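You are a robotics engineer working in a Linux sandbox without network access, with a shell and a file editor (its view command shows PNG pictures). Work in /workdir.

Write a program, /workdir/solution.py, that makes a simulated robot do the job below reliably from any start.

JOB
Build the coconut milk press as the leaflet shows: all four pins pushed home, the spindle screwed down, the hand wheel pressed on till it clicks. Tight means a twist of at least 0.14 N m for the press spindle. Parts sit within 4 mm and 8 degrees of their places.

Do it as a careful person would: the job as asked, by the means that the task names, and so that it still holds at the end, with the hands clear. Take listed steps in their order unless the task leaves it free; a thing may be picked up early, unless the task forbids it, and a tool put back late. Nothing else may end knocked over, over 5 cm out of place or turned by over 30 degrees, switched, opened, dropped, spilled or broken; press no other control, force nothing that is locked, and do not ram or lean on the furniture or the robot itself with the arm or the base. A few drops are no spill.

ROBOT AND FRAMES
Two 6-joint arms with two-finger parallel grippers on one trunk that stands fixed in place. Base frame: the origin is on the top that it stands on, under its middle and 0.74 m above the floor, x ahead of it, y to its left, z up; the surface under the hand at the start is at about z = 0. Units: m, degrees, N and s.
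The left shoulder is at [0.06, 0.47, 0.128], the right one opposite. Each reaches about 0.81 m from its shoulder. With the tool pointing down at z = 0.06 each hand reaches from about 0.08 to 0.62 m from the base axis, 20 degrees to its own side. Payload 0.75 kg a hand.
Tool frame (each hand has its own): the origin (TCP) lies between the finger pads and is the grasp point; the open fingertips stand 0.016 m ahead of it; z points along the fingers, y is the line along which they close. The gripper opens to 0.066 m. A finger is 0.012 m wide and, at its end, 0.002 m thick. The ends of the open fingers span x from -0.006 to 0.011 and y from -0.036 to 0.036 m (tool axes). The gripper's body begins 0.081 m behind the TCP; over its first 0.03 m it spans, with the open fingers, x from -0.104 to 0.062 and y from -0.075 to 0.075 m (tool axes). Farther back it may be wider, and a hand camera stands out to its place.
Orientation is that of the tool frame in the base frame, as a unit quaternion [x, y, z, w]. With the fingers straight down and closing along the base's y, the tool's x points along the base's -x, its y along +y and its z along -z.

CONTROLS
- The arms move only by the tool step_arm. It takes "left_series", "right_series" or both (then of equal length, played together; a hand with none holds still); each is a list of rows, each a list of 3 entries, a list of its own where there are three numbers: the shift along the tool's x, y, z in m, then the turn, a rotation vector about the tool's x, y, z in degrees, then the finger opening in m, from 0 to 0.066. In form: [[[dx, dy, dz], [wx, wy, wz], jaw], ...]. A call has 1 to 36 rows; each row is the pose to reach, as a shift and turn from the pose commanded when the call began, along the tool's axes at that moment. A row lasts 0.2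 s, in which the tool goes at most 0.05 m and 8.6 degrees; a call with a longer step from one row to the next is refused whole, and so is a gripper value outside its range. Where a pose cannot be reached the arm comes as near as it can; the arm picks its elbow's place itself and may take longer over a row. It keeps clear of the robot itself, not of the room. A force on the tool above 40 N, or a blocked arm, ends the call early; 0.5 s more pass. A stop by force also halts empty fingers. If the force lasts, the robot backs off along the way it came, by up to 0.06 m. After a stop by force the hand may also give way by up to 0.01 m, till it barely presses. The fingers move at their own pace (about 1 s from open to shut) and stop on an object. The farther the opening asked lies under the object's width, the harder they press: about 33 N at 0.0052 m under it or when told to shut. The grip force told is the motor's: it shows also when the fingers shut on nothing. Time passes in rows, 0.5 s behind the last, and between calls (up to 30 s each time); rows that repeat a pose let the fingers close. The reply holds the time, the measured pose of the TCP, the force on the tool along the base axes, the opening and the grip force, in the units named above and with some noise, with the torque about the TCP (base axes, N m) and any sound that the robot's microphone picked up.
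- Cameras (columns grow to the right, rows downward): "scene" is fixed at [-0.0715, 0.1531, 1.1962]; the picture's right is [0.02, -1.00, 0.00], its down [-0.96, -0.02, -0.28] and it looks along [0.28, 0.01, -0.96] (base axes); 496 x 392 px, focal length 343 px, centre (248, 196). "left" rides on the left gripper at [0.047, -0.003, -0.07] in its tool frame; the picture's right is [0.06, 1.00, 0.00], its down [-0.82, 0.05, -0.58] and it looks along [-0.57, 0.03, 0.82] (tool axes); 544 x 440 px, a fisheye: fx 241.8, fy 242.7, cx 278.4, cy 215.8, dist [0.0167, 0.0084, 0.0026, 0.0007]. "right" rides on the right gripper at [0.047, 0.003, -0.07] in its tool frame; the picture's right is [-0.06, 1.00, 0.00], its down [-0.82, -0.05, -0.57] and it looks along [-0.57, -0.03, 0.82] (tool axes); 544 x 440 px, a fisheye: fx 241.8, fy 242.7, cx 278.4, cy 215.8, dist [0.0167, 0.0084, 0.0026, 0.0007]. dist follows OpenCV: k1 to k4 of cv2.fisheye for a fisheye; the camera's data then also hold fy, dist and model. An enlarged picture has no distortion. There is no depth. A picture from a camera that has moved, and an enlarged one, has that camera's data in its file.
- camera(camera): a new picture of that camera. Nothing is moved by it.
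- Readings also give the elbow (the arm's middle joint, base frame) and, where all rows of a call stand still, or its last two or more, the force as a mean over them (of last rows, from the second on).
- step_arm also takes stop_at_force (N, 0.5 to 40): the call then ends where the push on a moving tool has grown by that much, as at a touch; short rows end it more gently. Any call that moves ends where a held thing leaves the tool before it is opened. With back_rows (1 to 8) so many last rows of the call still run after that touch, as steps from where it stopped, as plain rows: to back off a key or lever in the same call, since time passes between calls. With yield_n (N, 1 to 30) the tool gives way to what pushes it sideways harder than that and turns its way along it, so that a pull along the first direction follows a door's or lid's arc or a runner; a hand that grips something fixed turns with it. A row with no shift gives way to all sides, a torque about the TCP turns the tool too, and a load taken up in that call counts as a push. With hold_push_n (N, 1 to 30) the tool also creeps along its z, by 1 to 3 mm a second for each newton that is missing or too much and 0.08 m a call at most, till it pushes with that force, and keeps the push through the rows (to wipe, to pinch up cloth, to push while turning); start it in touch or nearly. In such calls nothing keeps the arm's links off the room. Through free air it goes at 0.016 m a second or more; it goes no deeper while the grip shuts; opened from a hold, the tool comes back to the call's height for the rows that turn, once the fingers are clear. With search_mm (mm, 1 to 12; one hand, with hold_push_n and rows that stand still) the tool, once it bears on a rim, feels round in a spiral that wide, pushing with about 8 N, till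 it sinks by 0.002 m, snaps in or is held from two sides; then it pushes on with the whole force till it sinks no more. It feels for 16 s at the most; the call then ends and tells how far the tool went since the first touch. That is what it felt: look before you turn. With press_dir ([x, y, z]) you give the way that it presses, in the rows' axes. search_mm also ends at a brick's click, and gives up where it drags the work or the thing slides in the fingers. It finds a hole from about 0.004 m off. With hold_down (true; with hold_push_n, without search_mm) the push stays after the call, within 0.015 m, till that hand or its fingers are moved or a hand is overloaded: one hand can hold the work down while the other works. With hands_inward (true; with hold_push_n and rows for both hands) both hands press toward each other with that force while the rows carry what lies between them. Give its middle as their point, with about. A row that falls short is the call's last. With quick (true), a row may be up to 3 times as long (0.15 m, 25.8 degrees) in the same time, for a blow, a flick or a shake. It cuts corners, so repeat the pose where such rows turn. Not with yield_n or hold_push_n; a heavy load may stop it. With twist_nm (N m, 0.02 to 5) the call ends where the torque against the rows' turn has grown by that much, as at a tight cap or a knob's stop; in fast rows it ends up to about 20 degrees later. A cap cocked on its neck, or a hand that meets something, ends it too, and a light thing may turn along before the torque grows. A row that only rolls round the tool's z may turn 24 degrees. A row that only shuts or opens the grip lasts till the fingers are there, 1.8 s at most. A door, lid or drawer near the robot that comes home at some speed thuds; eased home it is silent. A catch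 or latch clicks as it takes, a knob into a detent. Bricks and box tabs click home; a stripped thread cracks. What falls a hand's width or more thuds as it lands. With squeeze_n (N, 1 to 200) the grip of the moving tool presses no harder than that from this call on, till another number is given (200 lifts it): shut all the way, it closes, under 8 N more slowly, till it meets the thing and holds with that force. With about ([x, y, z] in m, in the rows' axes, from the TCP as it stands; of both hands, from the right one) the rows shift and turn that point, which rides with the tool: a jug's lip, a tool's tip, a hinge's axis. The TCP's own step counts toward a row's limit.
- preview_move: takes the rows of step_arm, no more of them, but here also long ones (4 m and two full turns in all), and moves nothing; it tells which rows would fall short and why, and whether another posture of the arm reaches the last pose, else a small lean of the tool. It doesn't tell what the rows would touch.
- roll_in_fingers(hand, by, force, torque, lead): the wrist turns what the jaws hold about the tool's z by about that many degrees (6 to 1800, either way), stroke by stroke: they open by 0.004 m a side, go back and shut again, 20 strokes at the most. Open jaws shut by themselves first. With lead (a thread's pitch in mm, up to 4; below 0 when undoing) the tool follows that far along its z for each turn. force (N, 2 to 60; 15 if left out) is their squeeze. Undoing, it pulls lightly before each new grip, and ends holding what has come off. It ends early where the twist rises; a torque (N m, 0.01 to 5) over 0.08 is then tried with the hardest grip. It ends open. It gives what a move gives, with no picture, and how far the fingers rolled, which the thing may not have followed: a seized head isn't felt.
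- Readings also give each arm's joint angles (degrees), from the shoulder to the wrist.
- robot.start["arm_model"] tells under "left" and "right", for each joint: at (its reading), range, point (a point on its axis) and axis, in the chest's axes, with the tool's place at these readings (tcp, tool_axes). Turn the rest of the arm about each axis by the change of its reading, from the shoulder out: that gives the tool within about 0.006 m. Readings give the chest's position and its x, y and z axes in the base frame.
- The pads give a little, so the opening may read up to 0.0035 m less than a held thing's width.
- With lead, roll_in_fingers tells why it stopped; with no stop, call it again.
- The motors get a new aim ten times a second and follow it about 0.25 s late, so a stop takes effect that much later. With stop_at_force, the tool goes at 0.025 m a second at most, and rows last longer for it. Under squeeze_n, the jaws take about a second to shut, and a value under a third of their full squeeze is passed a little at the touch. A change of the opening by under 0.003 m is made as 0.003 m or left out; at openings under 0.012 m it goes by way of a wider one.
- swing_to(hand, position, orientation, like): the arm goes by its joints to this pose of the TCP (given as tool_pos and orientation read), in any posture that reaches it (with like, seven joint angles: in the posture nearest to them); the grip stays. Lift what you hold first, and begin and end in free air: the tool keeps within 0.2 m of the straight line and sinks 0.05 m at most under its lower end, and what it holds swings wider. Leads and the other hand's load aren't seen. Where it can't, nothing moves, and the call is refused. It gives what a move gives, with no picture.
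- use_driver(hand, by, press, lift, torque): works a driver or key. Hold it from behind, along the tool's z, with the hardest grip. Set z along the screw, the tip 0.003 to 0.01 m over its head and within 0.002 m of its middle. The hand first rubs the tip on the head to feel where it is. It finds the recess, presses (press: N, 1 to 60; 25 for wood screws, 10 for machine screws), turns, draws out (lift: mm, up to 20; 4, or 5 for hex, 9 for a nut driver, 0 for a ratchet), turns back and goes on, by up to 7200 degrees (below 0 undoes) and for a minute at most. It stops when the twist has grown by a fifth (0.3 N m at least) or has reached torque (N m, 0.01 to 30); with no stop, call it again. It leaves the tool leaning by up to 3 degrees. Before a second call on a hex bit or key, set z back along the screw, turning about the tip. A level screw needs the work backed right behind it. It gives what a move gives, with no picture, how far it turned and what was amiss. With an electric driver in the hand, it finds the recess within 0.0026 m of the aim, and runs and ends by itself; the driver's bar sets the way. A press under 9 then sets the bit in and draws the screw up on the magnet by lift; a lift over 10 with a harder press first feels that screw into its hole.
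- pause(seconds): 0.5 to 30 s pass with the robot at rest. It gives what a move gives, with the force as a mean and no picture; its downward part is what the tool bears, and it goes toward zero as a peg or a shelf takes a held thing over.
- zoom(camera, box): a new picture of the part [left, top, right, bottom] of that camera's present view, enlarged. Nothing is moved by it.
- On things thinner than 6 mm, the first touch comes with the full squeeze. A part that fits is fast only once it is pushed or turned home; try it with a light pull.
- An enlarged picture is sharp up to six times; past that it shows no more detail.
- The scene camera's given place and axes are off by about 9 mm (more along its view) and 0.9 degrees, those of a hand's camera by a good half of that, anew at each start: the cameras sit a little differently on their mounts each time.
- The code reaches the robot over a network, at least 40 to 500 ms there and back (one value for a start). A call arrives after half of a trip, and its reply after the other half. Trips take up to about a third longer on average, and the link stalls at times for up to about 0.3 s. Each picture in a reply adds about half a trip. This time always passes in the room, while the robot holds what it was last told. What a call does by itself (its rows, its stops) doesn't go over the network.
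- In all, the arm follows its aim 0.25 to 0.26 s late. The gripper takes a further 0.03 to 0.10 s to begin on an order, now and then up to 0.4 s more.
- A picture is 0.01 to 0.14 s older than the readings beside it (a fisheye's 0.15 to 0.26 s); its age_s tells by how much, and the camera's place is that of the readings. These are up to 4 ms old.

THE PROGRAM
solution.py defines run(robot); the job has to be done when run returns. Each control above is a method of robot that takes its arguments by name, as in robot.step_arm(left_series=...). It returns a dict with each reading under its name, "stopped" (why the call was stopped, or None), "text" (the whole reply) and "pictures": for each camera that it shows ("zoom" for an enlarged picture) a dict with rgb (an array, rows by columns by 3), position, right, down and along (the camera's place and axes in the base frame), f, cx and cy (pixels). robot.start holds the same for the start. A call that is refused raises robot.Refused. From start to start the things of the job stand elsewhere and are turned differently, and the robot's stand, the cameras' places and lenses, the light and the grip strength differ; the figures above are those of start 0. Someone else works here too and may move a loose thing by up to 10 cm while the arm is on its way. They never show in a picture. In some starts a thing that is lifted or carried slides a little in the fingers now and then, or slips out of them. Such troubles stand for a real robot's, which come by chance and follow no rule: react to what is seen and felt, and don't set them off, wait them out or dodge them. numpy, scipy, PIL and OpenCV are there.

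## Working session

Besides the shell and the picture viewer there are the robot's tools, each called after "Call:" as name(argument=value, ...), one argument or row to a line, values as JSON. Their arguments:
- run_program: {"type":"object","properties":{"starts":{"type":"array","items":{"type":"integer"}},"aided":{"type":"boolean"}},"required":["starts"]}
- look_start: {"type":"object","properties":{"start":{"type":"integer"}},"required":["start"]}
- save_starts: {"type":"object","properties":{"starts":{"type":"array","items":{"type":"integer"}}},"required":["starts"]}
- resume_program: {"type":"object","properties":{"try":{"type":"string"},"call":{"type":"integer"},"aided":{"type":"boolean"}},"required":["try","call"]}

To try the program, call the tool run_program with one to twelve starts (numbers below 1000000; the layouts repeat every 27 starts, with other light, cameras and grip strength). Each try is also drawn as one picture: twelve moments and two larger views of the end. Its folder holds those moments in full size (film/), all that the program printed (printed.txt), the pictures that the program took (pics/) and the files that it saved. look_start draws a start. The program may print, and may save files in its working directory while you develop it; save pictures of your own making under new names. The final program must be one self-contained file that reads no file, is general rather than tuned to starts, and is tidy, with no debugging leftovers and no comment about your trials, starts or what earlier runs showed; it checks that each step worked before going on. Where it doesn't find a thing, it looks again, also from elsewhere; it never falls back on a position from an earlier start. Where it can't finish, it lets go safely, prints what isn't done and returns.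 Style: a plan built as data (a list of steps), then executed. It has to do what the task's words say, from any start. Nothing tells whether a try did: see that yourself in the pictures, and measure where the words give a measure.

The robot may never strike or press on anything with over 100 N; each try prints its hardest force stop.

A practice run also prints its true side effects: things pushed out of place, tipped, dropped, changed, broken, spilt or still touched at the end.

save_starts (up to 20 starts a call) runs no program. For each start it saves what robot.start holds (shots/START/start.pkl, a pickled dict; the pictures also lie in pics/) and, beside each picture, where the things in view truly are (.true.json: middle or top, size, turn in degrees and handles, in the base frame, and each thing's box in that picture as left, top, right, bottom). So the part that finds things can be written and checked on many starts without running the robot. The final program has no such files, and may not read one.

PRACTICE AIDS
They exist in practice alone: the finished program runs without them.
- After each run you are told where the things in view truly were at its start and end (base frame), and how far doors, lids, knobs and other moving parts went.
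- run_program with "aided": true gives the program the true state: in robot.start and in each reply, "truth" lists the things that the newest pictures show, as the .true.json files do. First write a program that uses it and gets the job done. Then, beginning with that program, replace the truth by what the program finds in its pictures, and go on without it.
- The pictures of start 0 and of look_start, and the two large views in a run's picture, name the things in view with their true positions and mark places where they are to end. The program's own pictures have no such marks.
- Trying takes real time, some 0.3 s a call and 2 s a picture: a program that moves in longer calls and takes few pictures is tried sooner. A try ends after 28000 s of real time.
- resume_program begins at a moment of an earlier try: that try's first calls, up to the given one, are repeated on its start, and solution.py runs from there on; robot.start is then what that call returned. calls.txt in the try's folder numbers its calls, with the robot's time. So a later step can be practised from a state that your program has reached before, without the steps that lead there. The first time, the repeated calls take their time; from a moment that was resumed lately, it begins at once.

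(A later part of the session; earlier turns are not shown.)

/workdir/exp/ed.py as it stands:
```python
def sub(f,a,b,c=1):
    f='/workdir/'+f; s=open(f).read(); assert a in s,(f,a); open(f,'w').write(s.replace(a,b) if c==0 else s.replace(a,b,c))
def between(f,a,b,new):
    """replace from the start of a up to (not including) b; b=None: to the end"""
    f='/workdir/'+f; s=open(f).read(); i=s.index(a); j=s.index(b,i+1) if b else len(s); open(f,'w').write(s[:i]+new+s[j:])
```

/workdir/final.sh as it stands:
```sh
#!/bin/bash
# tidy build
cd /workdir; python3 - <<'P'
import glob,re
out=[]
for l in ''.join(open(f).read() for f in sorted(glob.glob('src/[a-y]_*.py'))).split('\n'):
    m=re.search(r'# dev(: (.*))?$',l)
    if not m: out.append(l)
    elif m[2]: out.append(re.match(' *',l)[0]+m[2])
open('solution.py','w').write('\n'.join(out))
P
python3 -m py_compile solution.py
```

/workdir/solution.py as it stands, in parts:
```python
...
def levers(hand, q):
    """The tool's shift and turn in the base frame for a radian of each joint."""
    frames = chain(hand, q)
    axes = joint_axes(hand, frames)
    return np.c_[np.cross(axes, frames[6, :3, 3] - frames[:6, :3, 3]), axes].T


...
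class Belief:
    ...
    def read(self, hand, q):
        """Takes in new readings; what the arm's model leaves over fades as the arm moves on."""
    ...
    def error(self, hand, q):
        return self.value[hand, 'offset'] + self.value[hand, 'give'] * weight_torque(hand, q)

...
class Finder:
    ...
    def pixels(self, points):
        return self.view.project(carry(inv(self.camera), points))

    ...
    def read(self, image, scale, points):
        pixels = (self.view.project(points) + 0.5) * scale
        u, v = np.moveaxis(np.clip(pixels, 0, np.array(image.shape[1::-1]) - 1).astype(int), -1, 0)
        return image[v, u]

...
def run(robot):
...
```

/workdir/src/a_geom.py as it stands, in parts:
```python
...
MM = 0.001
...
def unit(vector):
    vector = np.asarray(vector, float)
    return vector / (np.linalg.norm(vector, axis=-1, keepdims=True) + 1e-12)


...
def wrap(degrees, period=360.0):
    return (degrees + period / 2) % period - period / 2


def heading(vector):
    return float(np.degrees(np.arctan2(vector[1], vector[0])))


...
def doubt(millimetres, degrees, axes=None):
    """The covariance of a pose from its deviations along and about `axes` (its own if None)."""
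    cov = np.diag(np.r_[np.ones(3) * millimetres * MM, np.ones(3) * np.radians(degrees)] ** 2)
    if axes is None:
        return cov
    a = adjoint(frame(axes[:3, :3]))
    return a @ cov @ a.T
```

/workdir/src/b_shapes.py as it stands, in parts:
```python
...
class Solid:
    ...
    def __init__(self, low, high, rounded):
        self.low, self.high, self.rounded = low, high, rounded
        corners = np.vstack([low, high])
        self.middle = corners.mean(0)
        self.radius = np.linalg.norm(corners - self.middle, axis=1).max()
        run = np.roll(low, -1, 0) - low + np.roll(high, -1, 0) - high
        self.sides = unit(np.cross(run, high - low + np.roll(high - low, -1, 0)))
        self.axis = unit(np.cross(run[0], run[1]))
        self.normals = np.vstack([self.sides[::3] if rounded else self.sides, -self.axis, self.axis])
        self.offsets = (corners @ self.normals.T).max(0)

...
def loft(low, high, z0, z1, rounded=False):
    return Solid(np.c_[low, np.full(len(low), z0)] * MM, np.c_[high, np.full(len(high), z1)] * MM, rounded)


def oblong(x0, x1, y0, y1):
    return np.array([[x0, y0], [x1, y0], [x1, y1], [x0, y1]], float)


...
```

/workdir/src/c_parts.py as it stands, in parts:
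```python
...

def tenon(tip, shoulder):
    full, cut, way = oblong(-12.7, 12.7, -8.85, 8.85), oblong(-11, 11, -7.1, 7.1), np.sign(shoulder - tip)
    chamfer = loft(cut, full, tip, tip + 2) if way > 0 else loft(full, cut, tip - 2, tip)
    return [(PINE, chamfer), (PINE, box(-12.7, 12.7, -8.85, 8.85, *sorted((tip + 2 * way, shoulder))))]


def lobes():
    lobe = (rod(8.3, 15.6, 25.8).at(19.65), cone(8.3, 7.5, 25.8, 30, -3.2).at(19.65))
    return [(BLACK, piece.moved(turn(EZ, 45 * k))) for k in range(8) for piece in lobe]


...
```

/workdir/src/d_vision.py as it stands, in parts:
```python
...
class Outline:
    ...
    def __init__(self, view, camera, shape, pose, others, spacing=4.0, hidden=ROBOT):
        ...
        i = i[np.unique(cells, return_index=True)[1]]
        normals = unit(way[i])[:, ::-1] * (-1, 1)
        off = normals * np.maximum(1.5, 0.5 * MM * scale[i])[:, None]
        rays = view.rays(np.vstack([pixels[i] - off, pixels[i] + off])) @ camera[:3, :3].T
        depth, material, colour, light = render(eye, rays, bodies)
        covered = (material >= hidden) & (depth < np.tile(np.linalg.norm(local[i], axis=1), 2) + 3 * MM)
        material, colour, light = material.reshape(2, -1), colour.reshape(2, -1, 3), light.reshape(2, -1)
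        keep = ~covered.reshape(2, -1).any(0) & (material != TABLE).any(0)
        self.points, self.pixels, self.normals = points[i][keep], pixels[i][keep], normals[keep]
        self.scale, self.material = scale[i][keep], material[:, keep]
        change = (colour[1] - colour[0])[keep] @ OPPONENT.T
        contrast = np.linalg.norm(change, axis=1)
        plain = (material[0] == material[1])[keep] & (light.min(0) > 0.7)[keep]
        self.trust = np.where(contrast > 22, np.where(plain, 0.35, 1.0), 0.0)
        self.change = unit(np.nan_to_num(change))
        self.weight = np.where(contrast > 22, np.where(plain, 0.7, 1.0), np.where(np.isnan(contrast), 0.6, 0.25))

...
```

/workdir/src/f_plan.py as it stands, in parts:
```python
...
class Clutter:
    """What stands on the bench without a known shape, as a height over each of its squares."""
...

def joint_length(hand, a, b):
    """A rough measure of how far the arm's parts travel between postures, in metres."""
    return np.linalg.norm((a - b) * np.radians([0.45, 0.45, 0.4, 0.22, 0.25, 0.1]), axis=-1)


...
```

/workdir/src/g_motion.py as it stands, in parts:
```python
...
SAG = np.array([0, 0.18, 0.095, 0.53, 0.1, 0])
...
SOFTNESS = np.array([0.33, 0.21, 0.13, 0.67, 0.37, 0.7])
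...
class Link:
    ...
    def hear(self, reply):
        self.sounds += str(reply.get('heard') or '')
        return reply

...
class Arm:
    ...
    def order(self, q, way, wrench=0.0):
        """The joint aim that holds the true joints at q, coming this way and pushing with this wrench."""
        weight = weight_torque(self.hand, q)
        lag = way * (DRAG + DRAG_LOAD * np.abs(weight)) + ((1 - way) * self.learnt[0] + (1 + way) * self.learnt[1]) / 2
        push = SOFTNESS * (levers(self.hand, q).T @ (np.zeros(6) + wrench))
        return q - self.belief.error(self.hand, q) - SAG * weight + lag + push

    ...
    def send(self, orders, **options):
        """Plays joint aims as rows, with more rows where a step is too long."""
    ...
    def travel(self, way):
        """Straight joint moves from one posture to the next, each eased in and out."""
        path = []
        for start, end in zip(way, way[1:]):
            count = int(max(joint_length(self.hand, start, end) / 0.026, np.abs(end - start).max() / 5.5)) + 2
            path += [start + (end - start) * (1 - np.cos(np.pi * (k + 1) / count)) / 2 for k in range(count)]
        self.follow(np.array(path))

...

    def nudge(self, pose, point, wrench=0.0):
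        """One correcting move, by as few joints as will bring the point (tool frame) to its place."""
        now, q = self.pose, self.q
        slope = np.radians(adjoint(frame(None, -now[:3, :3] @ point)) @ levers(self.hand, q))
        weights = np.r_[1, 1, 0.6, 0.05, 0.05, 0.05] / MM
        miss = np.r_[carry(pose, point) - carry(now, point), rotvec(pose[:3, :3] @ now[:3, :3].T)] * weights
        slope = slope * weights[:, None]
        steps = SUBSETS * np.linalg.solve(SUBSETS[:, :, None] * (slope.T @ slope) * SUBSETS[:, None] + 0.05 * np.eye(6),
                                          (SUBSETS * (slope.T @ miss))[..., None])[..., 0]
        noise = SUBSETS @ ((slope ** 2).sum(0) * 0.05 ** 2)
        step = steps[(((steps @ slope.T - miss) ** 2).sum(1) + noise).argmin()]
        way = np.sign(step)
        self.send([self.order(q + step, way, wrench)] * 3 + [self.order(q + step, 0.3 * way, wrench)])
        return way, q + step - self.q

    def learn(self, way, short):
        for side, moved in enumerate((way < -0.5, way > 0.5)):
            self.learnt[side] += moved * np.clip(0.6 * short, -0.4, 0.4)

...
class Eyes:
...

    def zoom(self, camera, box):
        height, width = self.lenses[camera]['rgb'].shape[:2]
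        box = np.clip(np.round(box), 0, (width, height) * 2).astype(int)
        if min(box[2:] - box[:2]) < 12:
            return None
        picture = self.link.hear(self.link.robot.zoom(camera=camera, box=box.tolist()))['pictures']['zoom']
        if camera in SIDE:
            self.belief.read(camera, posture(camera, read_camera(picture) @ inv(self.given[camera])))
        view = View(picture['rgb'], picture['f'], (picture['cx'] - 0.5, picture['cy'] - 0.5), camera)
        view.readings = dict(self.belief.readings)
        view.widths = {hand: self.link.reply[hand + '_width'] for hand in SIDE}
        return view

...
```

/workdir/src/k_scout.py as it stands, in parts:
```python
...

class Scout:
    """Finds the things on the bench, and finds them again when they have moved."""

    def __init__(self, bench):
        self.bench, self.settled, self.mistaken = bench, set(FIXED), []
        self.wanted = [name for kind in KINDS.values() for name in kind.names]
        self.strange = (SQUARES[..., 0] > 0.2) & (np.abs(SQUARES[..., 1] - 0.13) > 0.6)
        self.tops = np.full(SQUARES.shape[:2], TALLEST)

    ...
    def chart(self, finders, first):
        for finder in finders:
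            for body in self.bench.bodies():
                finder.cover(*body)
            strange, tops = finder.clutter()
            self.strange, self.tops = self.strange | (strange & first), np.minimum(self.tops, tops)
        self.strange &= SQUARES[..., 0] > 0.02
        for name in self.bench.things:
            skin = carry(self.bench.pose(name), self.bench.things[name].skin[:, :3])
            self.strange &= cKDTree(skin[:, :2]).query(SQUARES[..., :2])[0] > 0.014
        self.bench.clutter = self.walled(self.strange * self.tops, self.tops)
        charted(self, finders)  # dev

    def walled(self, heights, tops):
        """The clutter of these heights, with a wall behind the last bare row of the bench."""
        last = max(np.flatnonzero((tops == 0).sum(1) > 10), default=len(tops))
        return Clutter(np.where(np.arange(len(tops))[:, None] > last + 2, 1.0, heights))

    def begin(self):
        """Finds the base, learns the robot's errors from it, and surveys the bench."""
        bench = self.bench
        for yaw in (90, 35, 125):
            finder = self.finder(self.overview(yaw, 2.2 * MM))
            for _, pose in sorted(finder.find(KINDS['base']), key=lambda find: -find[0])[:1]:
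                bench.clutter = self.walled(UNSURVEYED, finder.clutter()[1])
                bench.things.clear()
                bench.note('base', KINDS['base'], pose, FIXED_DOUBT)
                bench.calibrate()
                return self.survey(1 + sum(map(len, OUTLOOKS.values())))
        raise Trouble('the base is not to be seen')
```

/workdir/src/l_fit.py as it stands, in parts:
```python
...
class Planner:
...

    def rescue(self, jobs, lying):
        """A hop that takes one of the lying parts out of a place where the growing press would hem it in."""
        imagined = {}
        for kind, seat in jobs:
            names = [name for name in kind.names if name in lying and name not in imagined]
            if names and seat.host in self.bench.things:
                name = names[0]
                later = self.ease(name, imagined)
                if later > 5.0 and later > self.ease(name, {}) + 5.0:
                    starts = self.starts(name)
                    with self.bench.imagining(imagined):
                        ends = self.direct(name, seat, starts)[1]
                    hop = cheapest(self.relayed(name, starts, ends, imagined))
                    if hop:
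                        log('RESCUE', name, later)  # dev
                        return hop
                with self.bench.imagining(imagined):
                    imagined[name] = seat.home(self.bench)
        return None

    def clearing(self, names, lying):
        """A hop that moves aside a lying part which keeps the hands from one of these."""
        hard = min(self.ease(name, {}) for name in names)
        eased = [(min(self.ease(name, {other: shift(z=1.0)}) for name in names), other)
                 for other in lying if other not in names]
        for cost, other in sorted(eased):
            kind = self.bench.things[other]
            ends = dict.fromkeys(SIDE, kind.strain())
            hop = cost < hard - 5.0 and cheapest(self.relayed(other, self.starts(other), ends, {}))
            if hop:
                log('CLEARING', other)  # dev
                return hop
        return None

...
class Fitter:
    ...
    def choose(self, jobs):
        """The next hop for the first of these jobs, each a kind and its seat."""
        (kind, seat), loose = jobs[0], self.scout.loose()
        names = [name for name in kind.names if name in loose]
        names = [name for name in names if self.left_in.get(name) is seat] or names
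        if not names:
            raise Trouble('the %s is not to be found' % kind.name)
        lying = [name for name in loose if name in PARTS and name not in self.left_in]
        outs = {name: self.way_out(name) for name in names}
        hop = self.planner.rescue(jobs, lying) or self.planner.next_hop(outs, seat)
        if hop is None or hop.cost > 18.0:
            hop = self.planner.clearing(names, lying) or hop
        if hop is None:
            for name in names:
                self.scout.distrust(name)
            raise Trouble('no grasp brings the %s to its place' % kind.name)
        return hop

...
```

```bash
cd /workdir && cat src/m_build.py src/n_run.py; cat exp/ed.py; grep -n "wrap(" -r src exp/*.py | head; grep -n "axes" src/*.py | grep -v joint_axes | head; grep -n "\.material\b" src/*.py
```

```text
# ---------------------------------------------------------------- pressing and screwing

SCREW_PITCH, SCREW_GRIP, TIGHT = 2.0 * MM, 68 * MM, 0.15


class Builder(Fitter):
    """Finishes what the fitter leaves short of its place."""

    def __init__(self, robot):
        super().__init__(robot)
        self.done = set()

    def confirm(self, seat, hand, reach, slack):
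        """Tells whether a part that may have gone `reach` mm is at its place; if far from it, it is loose again."""
        name = self.filled[seat]
        if self.sits(name, seat, hand, slack, own_doubt(self.bench.things[name], np.array([2, 2, reach]), 2)):
            return True
        if name not in self.bench.things or not self.within(name, seat, seat.short + 4.5 * MM, 1.5):
            self.scout.settled.discard(self.filled.pop(seat))
        return False

    def look_over(self):
        """Looks again, from the top down, at the fitted parts that no other one secures."""
        for seat, name in reversed(list(self.filled.items())):
            secured = any(name.split()[0] in other.secures for other in self.done)
            if seat in self.done and not secured and not self.confirm(seat, None, 3, 0.75 * seat.slack):
                log('UNDONE', [step.words for step in PLAN if step.seat is seat])  # dev
                self.done.remove(seat)
        self.shaken = False

    # ---- pressing

    def pusher(self, name, start, end, way):
        """The hand, its turn and the point of its shut fingertips that push best from start to end."""
        count, best = 2500, (np.inf, None, None, None)
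        turns = (hinge(True, DICE.uniform(-110, 110, count)) @ hinge(False, -DICE.uniform(0, 80, count)) @ DOWN
                 @ hinge(True, DICE.uniform(-180, 180, count)))
        ahead = way @ turns[:, :3, :3]
        turns, ahead = turns[ahead[:, 2] > 0.5], ahead[ahead[:, 2] > 0.5]
        tips = np.c_[np.clip(25 * ahead[:, 0], -5, 7), np.zeros(len(ahead)), np.full(len(ahead), 17)] * MM
        turns[:, :3, 3] = -np.einsum('nij,nj->ni', turns[:, :3, :3], tips)
        for hand in SIDE:
            obstacles = self.bench.obstacles(hand, [name], False)
            cost = 3 * (1 - ahead[:, 2]) + 4 * ahead[:, 1] ** 2
            for point, share in ((start - 0.025 * way, 0.3), (start, 0.3), (end, 0.5)):
                cost = cost + share * self.planner.costs(hand, moved(turns, point), obstacles, hand_balls(0.0), 3 * MM)
            i = cost.argmin()
            best = min(best, (cost[i], hand, turns[i], tips[i]), key=lambda option: option[0])
        if best[1] is None:
            raise Trouble('no hand reaches the %s to press it' % name)
        log('pusher', '%.1f' % best[0], best[1], way @ best[2][:3, :3])  # dev
        return best[1:]

    def press(self, seat, face, enough):
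        """Pushes a part toward its place by a point on it, ever harder till `enough(newtons, metres left)`."""
        bench, name, way = self.bench, self.filled[seat], seat.way(self.bench)
        hand, turned, tip = self.pusher(name, carry(bench.pose(name), face), carry(seat.home(bench), face), way)
        arm, kind = bench.arms[hand], bench.things[name]
        before = moved(turned, carry(bench.pose(name), face) - 0.025 * way)
        self.venture = hand, before
        bench.park(OTHER[hand])
        arm.jaw = bench.spread(hand, before, 0.02)
        bench.go(hand, arm.solve(before))
        bench.inspect(hand, seat.host)
        bench.inspect(hand, name, own_doubt(kind, 2, 2))
        start = carry(bench.pose(name), face)
        end = start + way * self.offset(name, seat)[1]
        end += (np.eye(3) - np.outer(way, way)) @ (carry(seat.home(bench), face) - end) / 2
        self.retreats[hand] = before, 0.0
        arm.grip(0.0)
        arm.line(moved(turned, start - 0.004 * way), 0.008)
        arm.settle(moved(turned, start - 0.003 * way), tip, 0.8 * MM, 3)
        wrench = np.r_[way, np.cross(turned[:3, :3] @ tip, way)]
        force, left = 0.0, (end - carry(arm.pose, tip)) @ way
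        with contextlib.suppress(Stopped):
            while force < 33:
                step = np.clip(left, 0.001, 0.008)
                arm.line(moved(turned, end - way * (left - step)), 0.004, wrench * force)
                earlier, left = left, (end - carry(arm.pose, tip)) @ way
                log('  press', force, (carry(arm.pose, tip) - end) / MM, bench.link.reply[hand + '_wrist_force'])  # dev
                if enough(force, left):
                    break
                force += 4 * (earlier - left < 0.5 * step or left < 0.001)
        pushed = moved(kind.nearest(seat.home(bench), bench.pose(name)), -way * max(left, 0))
        self.belief.put(name, pushed, own_doubt(kind, 3, 2))
        arm.line(moved(turned, end - way * (max(left, 0) + 0.025)), 0.008)
        del self.retreats[hand]
        arm.grip(bench.spread(hand, arm.pose, 0.02))
        return hand

    def push_home(self, seat):
        for firm in (12, 24):
            hand = self.press(seat, np.zeros(3), lambda force, left: force >= firm and left < 1.5 * MM)
            if self.confirm(seat, hand, 8, seat.slack):
                return
            if seat not in self.filled:
                break
        raise Trouble('a pin does not go home')

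    def click_on(self, seat):
        link = self.bench.link
        link.sounds = ''
        hand = self.press(seat, 30 * MM * EZ, lambda force, left: 'snap' in link.sounds or 'click' in link.sounds)
        if not self.confirm(seat, hand, 3, seat.slack):
            raise Trouble('the wheel does not go on')

    # ---- screwing

    def spanner(self, name):
        """The hand and its tool poses, about the spindle's collar, for the best clockwise stroke."""
        yaws, options = np.arange(720, 0, -5.0), []
        collar = carry(self.bench.pose(name), SCREW_GRIP * EZ)
        for hand in SIDE:
            obstacles = self.bench.obstacles(hand, [name], False)
            for tilt in (10, 20, 28, 36, 45):
                for flip in HALF_ROUND:
                    turns = hinge(True, yaws) @ turn(EY, tilt) @ DOWN @ flip @ frame(None, -PAD)
                    tools = moved(turns, collar)
                    cost = self.planner.costs(hand, tools, obstacles, hand_balls(0.045))
                    cost[1:][np.abs(np.diff(posture(hand, tools), axis=0)).max(1) > 14] = np.inf
                    for count in (9, 15, 21, 27, 33):
                        worst = np.lib.stride_tricks.sliding_window_view(cost, count).max(1)
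                        first = worst.argmin()
                        options.append((worst[first] + 130 / count, hand, turns[first:first + count]))
        cost, hand, turns = min(options, key=lambda option: option[0])
        if not np.isfinite(cost):
            raise Trouble('no hand can turn the spindle')
        log('spanner %.1f' % cost, hand, len(turns), 'tilt %.0f' % angle(turns[0, :3, 2], -EZ))  # dev
        return hand, turns

    def stroke(self, name, hand, turns, torque):
        """Grips the collar, turns it till the stroke ends or the torque is there, and opens; tells the degrees."""
        arm, collar = self.bench.arms[hand], carry(self.bench.pose(name), SCREW_GRIP * EZ)
        tools, whole = moved(turns, collar), 5.0 * (len(turns) - 1)
        here = np.argmin([gap(tool, arm.pose)[1] for tool in tools])
        arm.follow(arm.solve(tools[here::-1]))
        arm.settle(tools[0], PAD, 0.7 * MM, 2)
        arm.grip(0.0)
        if not self.grips(name, hand):
            raise Trouble('the hand missed the spindle')
        tools[:, 2, 3] -= np.linspace(0, whole / 360 * SCREW_PITCH, len(tools))
        try:
            arm.follow(arm.solve(tools[1:]), push(-EZ, 3), twist_nm=torque)
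            arm.relax()
            degrees = None
        except Stopped:
            degrees = gap(tools[0], arm.pose)[1]
        log('stroke', degrees, self.bench.link.reply[hand + '_wrist_torque'], self.bench.link.reply[hand + '_wrist_force'])  # dev
        arm.grip(0.044)
        arm.regain()
        return degrees

    def screw_down(self, seat):
        """Turns the spindle, stroke by stroke, till it bears on the plunger and twice holds against the wrist."""
        bench, name = self.bench, self.filled[seat]
        hand, turns = self.spanner(name)
        arm, kind, held = bench.arms[hand], bench.things[name], 0
        middle = moved(turns[len(turns) // 2], carry(bench.pose(name), SCREW_GRIP * EZ))
        self.venture = hand, middle
        bench.park(OTHER[hand])
        arm.jaw = OPEN
        bench.go(hand, arm.solve(middle @ shift(z=-0.045)))
        heights, strokes = [], 3 * 360 // (5 * len(turns))
        while held < 2:
            bench.inspect(hand, seat.host)
            self.belief.loosen(name, own_doubt(kind, np.array([0.2, 0.2, 0.8]), 0.2))
            bench.inspect(hand, name, own_doubt(kind, np.array([0.5, 0.5, 2]), 0.5))
            heights.append(self.offset(name, seat)[1])
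            if len(heights) > strokes and heights[-strokes - 1] - heights[-1] < SCREW_PITCH / 2:
                if heights[-1] < 1.5 * MM:
                    break
                raise Trouble('the spindle turns without going down')
            if len(heights) == 1:
                self.retreats[hand], arm.jaw = (middle @ shift(z=-0.045), 0.044), 0.044
                arm.line(moved(turns[len(turns) // 2], carry(bench.pose(name), SCREW_GRIP * EZ)), 0.008)
            stopped = self.stroke(name, hand, turns, TIGHT * (1 + 0.45 * held)) is not None
            self.retreats[hand] = arm.pose @ shift(z=-0.045), 0.044
            held = held + 1 if stopped and heights[-1] < 2.5 * MM else 0
        arm.line(self.retreats.pop(hand)[0], 0.01)
        arm.grip(OPEN)
        if not self.confirm(seat, hand, 1, seat.slack):
            raise Trouble('the spindle is not down')


# ---------------------------------------------------------------- the plan

def at(x, y, z):
    return shift(x * MM, y * MM, z * MM)


def pin_seat(host, y, z):
    return Seat(host, at(-45, y, z) @ turn(EY, 90), depth=24, play=1.8, way=EX, lead=76.5, short=32.5, slack=2, force=8)


Step = collections.namedtuple('Step', 'words part seat finish', defaults=[None])

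PLAN = [
    Step('stand the cup in its ring', 'cup', Seat('base', at(CUP_X, 0, PLATE), depth=5.3, play=1.4)),
    Step('set the pan on the pedestal, spout over the cup', 'pan', Seat('base', at(0, 0, 46.3), depth=5, play=1.4)),
    Step('lay the drain disc in the pan', 'disc', Seat('base', at(0, 0, 53.1), depth=15.2, play=2)),
    Step('stand the sleeve on the disc', 'sleeve', Seat('disc', at(0, 0, 5), depth=6, play=2, sliding=True)),
    Step('lower the plunger into the sleeve', 'plunger', Seat('sleeve', at(0, 0, 6), depth=52, play=1.5, sliding=True)),
    Step('stand the right upright in its mortise', 'upright', Seat('base', at(0, -POST_Y, 16.1), depth=30, play=1.8)),
    Step('stand the left upright in its mortise', 'upright', Seat('base', at(0, POST_Y, 16.1), depth=30, play=1.8)),
    Step('lay the beam on the uprights', 'beam',
         Seat('base', at(0, 0, 158.1), depth=30, play=1.8, secures=['upright'])),
    Step('push the lower right pin home', 'pin', pin_seat('base', -POST_Y, 31.2), Builder.push_home),
    Step('push the lower left pin home', 'pin', pin_seat('base', POST_Y, 31.2), Builder.push_home),
    Step('push the upper right pin home', 'pin', pin_seat('beam', -POST_Y, 15), Builder.push_home),
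    Step('push the upper left pin home', 'pin', pin_seat('beam', POST_Y, 15), Builder.push_home),
    Step('screw the spindle down tight', 'spindle',
         Seat('beam', at(0, 0, -22.6), depth=40, play=1.5, short=14.5, slack=2, secures=['spindle', 'plunger', 'pan']),
         Builder.screw_down),
    Step('press the hand wheel on till it clicks', 'wheel',
         Seat('beam', at(0, 0, 49.7), depth=5, play=1.2, short=8.7, slack=2.5), Builder.click_on),
]


def persist(builder, action, tries):
    """Does something, clearing up and beginning anew after trouble of any sort; tells whether it worked."""
    for attempt in range(tries):
        try:
            if attempt:
                builder.recover()
            action()
            return True
        except Exception as trouble:
            print('Trouble: %s.' % trouble)
            log('TROUBLE', trouble, '' if isinstance(trouble, Trouble) else __import__('traceback').format_exc())  # dev
    return False


def undone(builder):
    return [step for step in PLAN if step.seat not in builder.done]


def advance(builder):
    """Does the first step that isn't done, with an eye on those that follow."""
    if builder.shaken:
        builder.look_over()
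    steps = undone(builder)
    for step in steps[:1]:
        if step.seat not in builder.filled:
            builder.fit([(KINDS[later.part], later.seat) for later in steps])
        if step.finish:
            step.finish(builder, step.seat)
        print('Done: %s.' % step.words)
        builder.done.add(step.seat)
        builder.venture, builder.shaken = None, step is PLAN[-1]


def withdraw(builder):
    builder.recover()
    for hand in SIDE:
        builder.bench.park(hand)


def run(robot):
    robot = Counted(robot)  # dev
    builder = Builder(robot) if fresh(robot) else None  # dev: builder = Builder(robot)
    builder, first = resumed(robot, builder)  # dev
    if first >= 0 or persist(builder, builder.scout.begin, 3):  # dev: if persist(builder, builder.scout.begin, 3):
        for _ in range(2 * len(PLAN)):
            checkpoint(builder, len(builder.done))  # dev
            if not (undone(builder) or builder.shaken) or not persist(builder, lambda: advance(builder), 7):
                break
    persist(builder, lambda: withdraw(builder), 4)
    for step in undone(builder):
        print('Not done: %s.' % step.words)
    if not undone(builder):
        print('The press is built.')
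    finale(builder)  # dev
def sub(f,a,b,c=1):
    f='/workdir/'+f; s=open(f).read(); assert a in s,(f,a); open(f,'w').write(s.replace(a,b) if c==0 else s.replace(a,b,c))
def between(f,a,b,new):
    """replace from the start of a up to (not including) b; b=None: to the end"""
    f='/workdir/'+f; s=open(f).read(); i=s.index(a); j=s.index(b,i+1) if b else len(s); open(f,'w').write(s[:i]+new+s[j:])
src/a_geom.py:88:def wrap(degrees, period=360.0):
src/a_geom.py:123:def doubt(millimetres, degrees, axes=None):
src/a_geom.py:124:    """The covariance of a pose from its deviations along and about `axes` (its own if None)."""
src/a_geom.py:126:    if axes is None:
src/a_geom.py:128:    a = adjoint(frame(axes[:3, :3]))
src/e_arm.py:56:    w = np.swapaxes(hinge(True, waist) @ hinge(False, second), -1, -2)[..., :3, :3] @ tool[..., :3, :3]
src/e_arm.py:75:    return np.c_[np.cross(axes, frames[6, :3, 3] - frames[:6, :3, 3]), axes].T
src/f_plan.py:23:    return points @ np.swapaxes(poses[..., :3, :3], -1, -2) + poses[..., None, :3, 3]
src/l_fit.py:202:    """A doubt in the part's own axes that leaves a round part's turn about its axis alone."""
src/d_vision.py:77:        self.scale, self.material = scale[i][keep], material[:, keep]
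```

```bash
cd /workdir && cp -r src /tmp/src_bak11 && python3 - <<'P'
exec(open('/workdir/exp/ed.py').read())
between('src/a_geom.py','def wrap(','def heading(','')
between('src/a_geom.py','def doubt(',None,'''def doubt(millimetres, degrees):
    """The covariance of a pose from its deviations along and about its own axes."""
    return np.diag(np.r_[np.ones(3) * millimetres * MM, np.ones(3) * np.radians(degrees)] ** 2)
''')
sub('src/d_vision.py',"""        self.points, self.pixels, self.normals = points[i][keep], pixels[i][keep], normals[keep]
        self.scale, self.material = scale[i][keep], material[:, keep]
""","""        self.points, self.pixels, self.scale = points[i][keep], pixels[i][keep], scale[i][keep]
        self.normals = normals[keep]
""")
sub('src/f_plan.py','def joint_length(hand, a, b):','def joint_length(a, b):')
sub('src/f_plan.py','joint_length(hand, ','joint_length(',0)
sub('src/g_motion.py','joint_length(self.hand, ','joint_length(',0)
sub('src/j_bench.py','joint_length(hand, ','joint_length(',0)
between('src/k_scout.py','    def walled(','    def begin(','')
sub('src/k_scout.py','self.walled(','walled(',0)
sub('src/k_scout.py','class Scout:','''def walled(heights, tops):
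    """The clutter of these heights, with a wall behind the last bare row of the bench."""
    last = max(np.flatnonzero((tops == 0).sum(1) > 10), default=len(tops))
    return Clutter(np.where(np.arange(len(tops))[:, None] > last + 2, 1.0, heights))


class Scout:''')
sub('src/g_motion.py','def nudge(self, pose, point, wrench=0.0):','def nudge(self, pose, point):')
sub('src/g_motion.py','self.send([self.order(q + step, way, wrench)] * 3 + [self.order(q + step, 0.3 * way, wrench)])','self.send([self.order(q + step, way)] * 3 + [self.order(q + step, 0.3 * way)])')
sub('src/g_motion.py','''        push = SOFTNESS * (levers(self.hand, q).T @ (np.zeros(6) + wrench))
        return q - self.belief.error(self.hand, q) - SAG * weight + lag + push''','''        lead = SOFTNESS * (levers(self.hand, q).T @ (np.zeros(6) + wrench))
        return q - self.belief.error(self.hand, q) - SAG * weight + lag + lead''')
sub('src/g_motion.py','''        for side, moved in enumerate((way < -0.5, way > 0.5)):
            self.learnt[side] += moved * np.clip''','''        for side, turned in enumerate((way < -0.5, way > 0.5)):
            self.learnt[side] += turned * np.clip''')
sub('src/g_motion.py','''    def zoom(self, camera, box):
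        height, width = self.lenses[camera]['rgb'].shape[:2]
        box = np.clip(np.round(box), 0, (width, height) * 2).astype(int)
        if min(box[2:] - box[:2]) < 12:
            return None
        picture = self.link.hear(self.link.robot.zoom(camera=camera, box=box.tolist()))''','''    def zoom(self, camera, bounds):
        height, width = self.lenses[camera]['rgb'].shape[:2]
        bounds = np.clip(np.round(bounds), 0, (width, height) * 2).astype(int)
        if min(bounds[2:] - bounds[:2]) < 12:
            return None
        picture = self.link.hear(self.link.robot.zoom(camera=camera, box=bounds.tolist()))''')
sub('src/b_shapes.py','''        run = np.roll(low, -1, 0) - low + np.roll(high, -1, 0) - high
        self.sides = unit(np.cross(run, high - low + np.roll(high - low, -1, 0)))
        self.axis = unit(np.cross(run[0], run[1]))''','''        rim = np.roll(low, -1, 0) - low + np.roll(high, -1, 0) - high
        self.sides = unit(np.cross(rim, high - low + np.roll(high - low, -1, 0)))
        self.axis = unit(np.cross(rim[0], rim[1]))''')
between('src/c_parts.py','def tenon(','def lobes(','''def tenon(tip, root):
    full, cut, way = oblong(-12.7, 12.7, -8.85, 8.85), oblong(-11, 11, -7.1, 7.1), np.sign(root - tip)
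    chamfer = loft(cut, full, tip, tip + 2) if way > 0 else loft(full, cut, tip - 2, tip)
    return [(PINE, chamfer), (PINE, box(-12.7, 12.7, -8.85, 8.85, *sorted((tip + 2 * way, root))))]


''')
sub('src/l_fit.py','def rescue(self, jobs, lying):','def rescue(self, jobs, strewn):')
sub('src/l_fit.py','if name in lying and name not in imagined','if name in strewn and name not in imagined')
sub('src/l_fit.py','def clearing(self, names, lying):','def clearing(self, names, strewn):')
sub('src/l_fit.py','for other in lying if other not in names','for other in strewn if other not in names')
sub('src/l_fit.py','        lying = [name for name in loose','        strewn = [name for name in loose')
sub('src/l_fit.py','rescue(jobs, lying)','rescue(jobs, strewn)')
sub('src/l_fit.py','clearing(names, lying)','clearing(names, strewn)')
P
grep -n "joint_length\|walled\|\blying\b\|wrap(" src/*.py; ./final.sh; python3 exp/lint.py | grep -v shadows; ls src; grep -n "log(\|# dev\|seen(\|charted" solution.py | head; diff -r /tmp/src_bak10 src | grep -c '^[<>]'
```

```text
src/f_plan.py:82:def joint_length(a, b):
src/f_plan.py:97:        return clear(np.linspace(a, b, int(joint_length(a, b) / 0.012) + 3)).all()
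src/f_plan.py:110:        lengths = joint_length(nodes[:, None], nodes) + 0.08
src/g_motion.py:121:            count = int(max(joint_length(start, end) / 0.026, np.abs(end - start).max() / 5.5)) + 2
src/h_kinds.py:19:def lying(shape, rotation):
src/h_kinds.py:39:        self.rests = [lying(shape, rest) for rest in rests]
src/j_bench.py:171:                                + 2 * joint_length(arm.q, postures[i]), hand, postures[i]))
src/k_scout.py:11:def walled(heights, tops):
src/k_scout.py:137:        self.bench.clutter = walled(self.strange * self.tops, self.tops)
src/k_scout.py:146:                bench.clutter = walled(UNSURVEYED, finder.clutter()[1])
src/l_fit.py:150:        """A hop that takes one of the lying parts out of a place where the growing press would hem it in."""
src/l_fit.py:170:        """A hop that moves aside a lying part which keeps the hands from one of these."""
src/l_fit.py:186:        for rest in (None, lying(kind.shape, frame(self.bench.pose(name)[:3, :3]))):
unused globals {'finger', 'run'}
attrs never read set()
methods never used set()
twice []
default only skin spacing
default only holds border
default only viewpoints count
long []
a_geom.py
b_shapes.py
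c_parts.py
d_vision.py
e_arm.py
f_plan.py
g_motion.py
h_kinds.py
i_find.py
j_bench.py
k_scout.py
l_fit.py
m_build.py
n_run.py
1381:    return np.log((rgb[..., ::2] + 6) / (rgb[..., 1:2] + 6))
290
```

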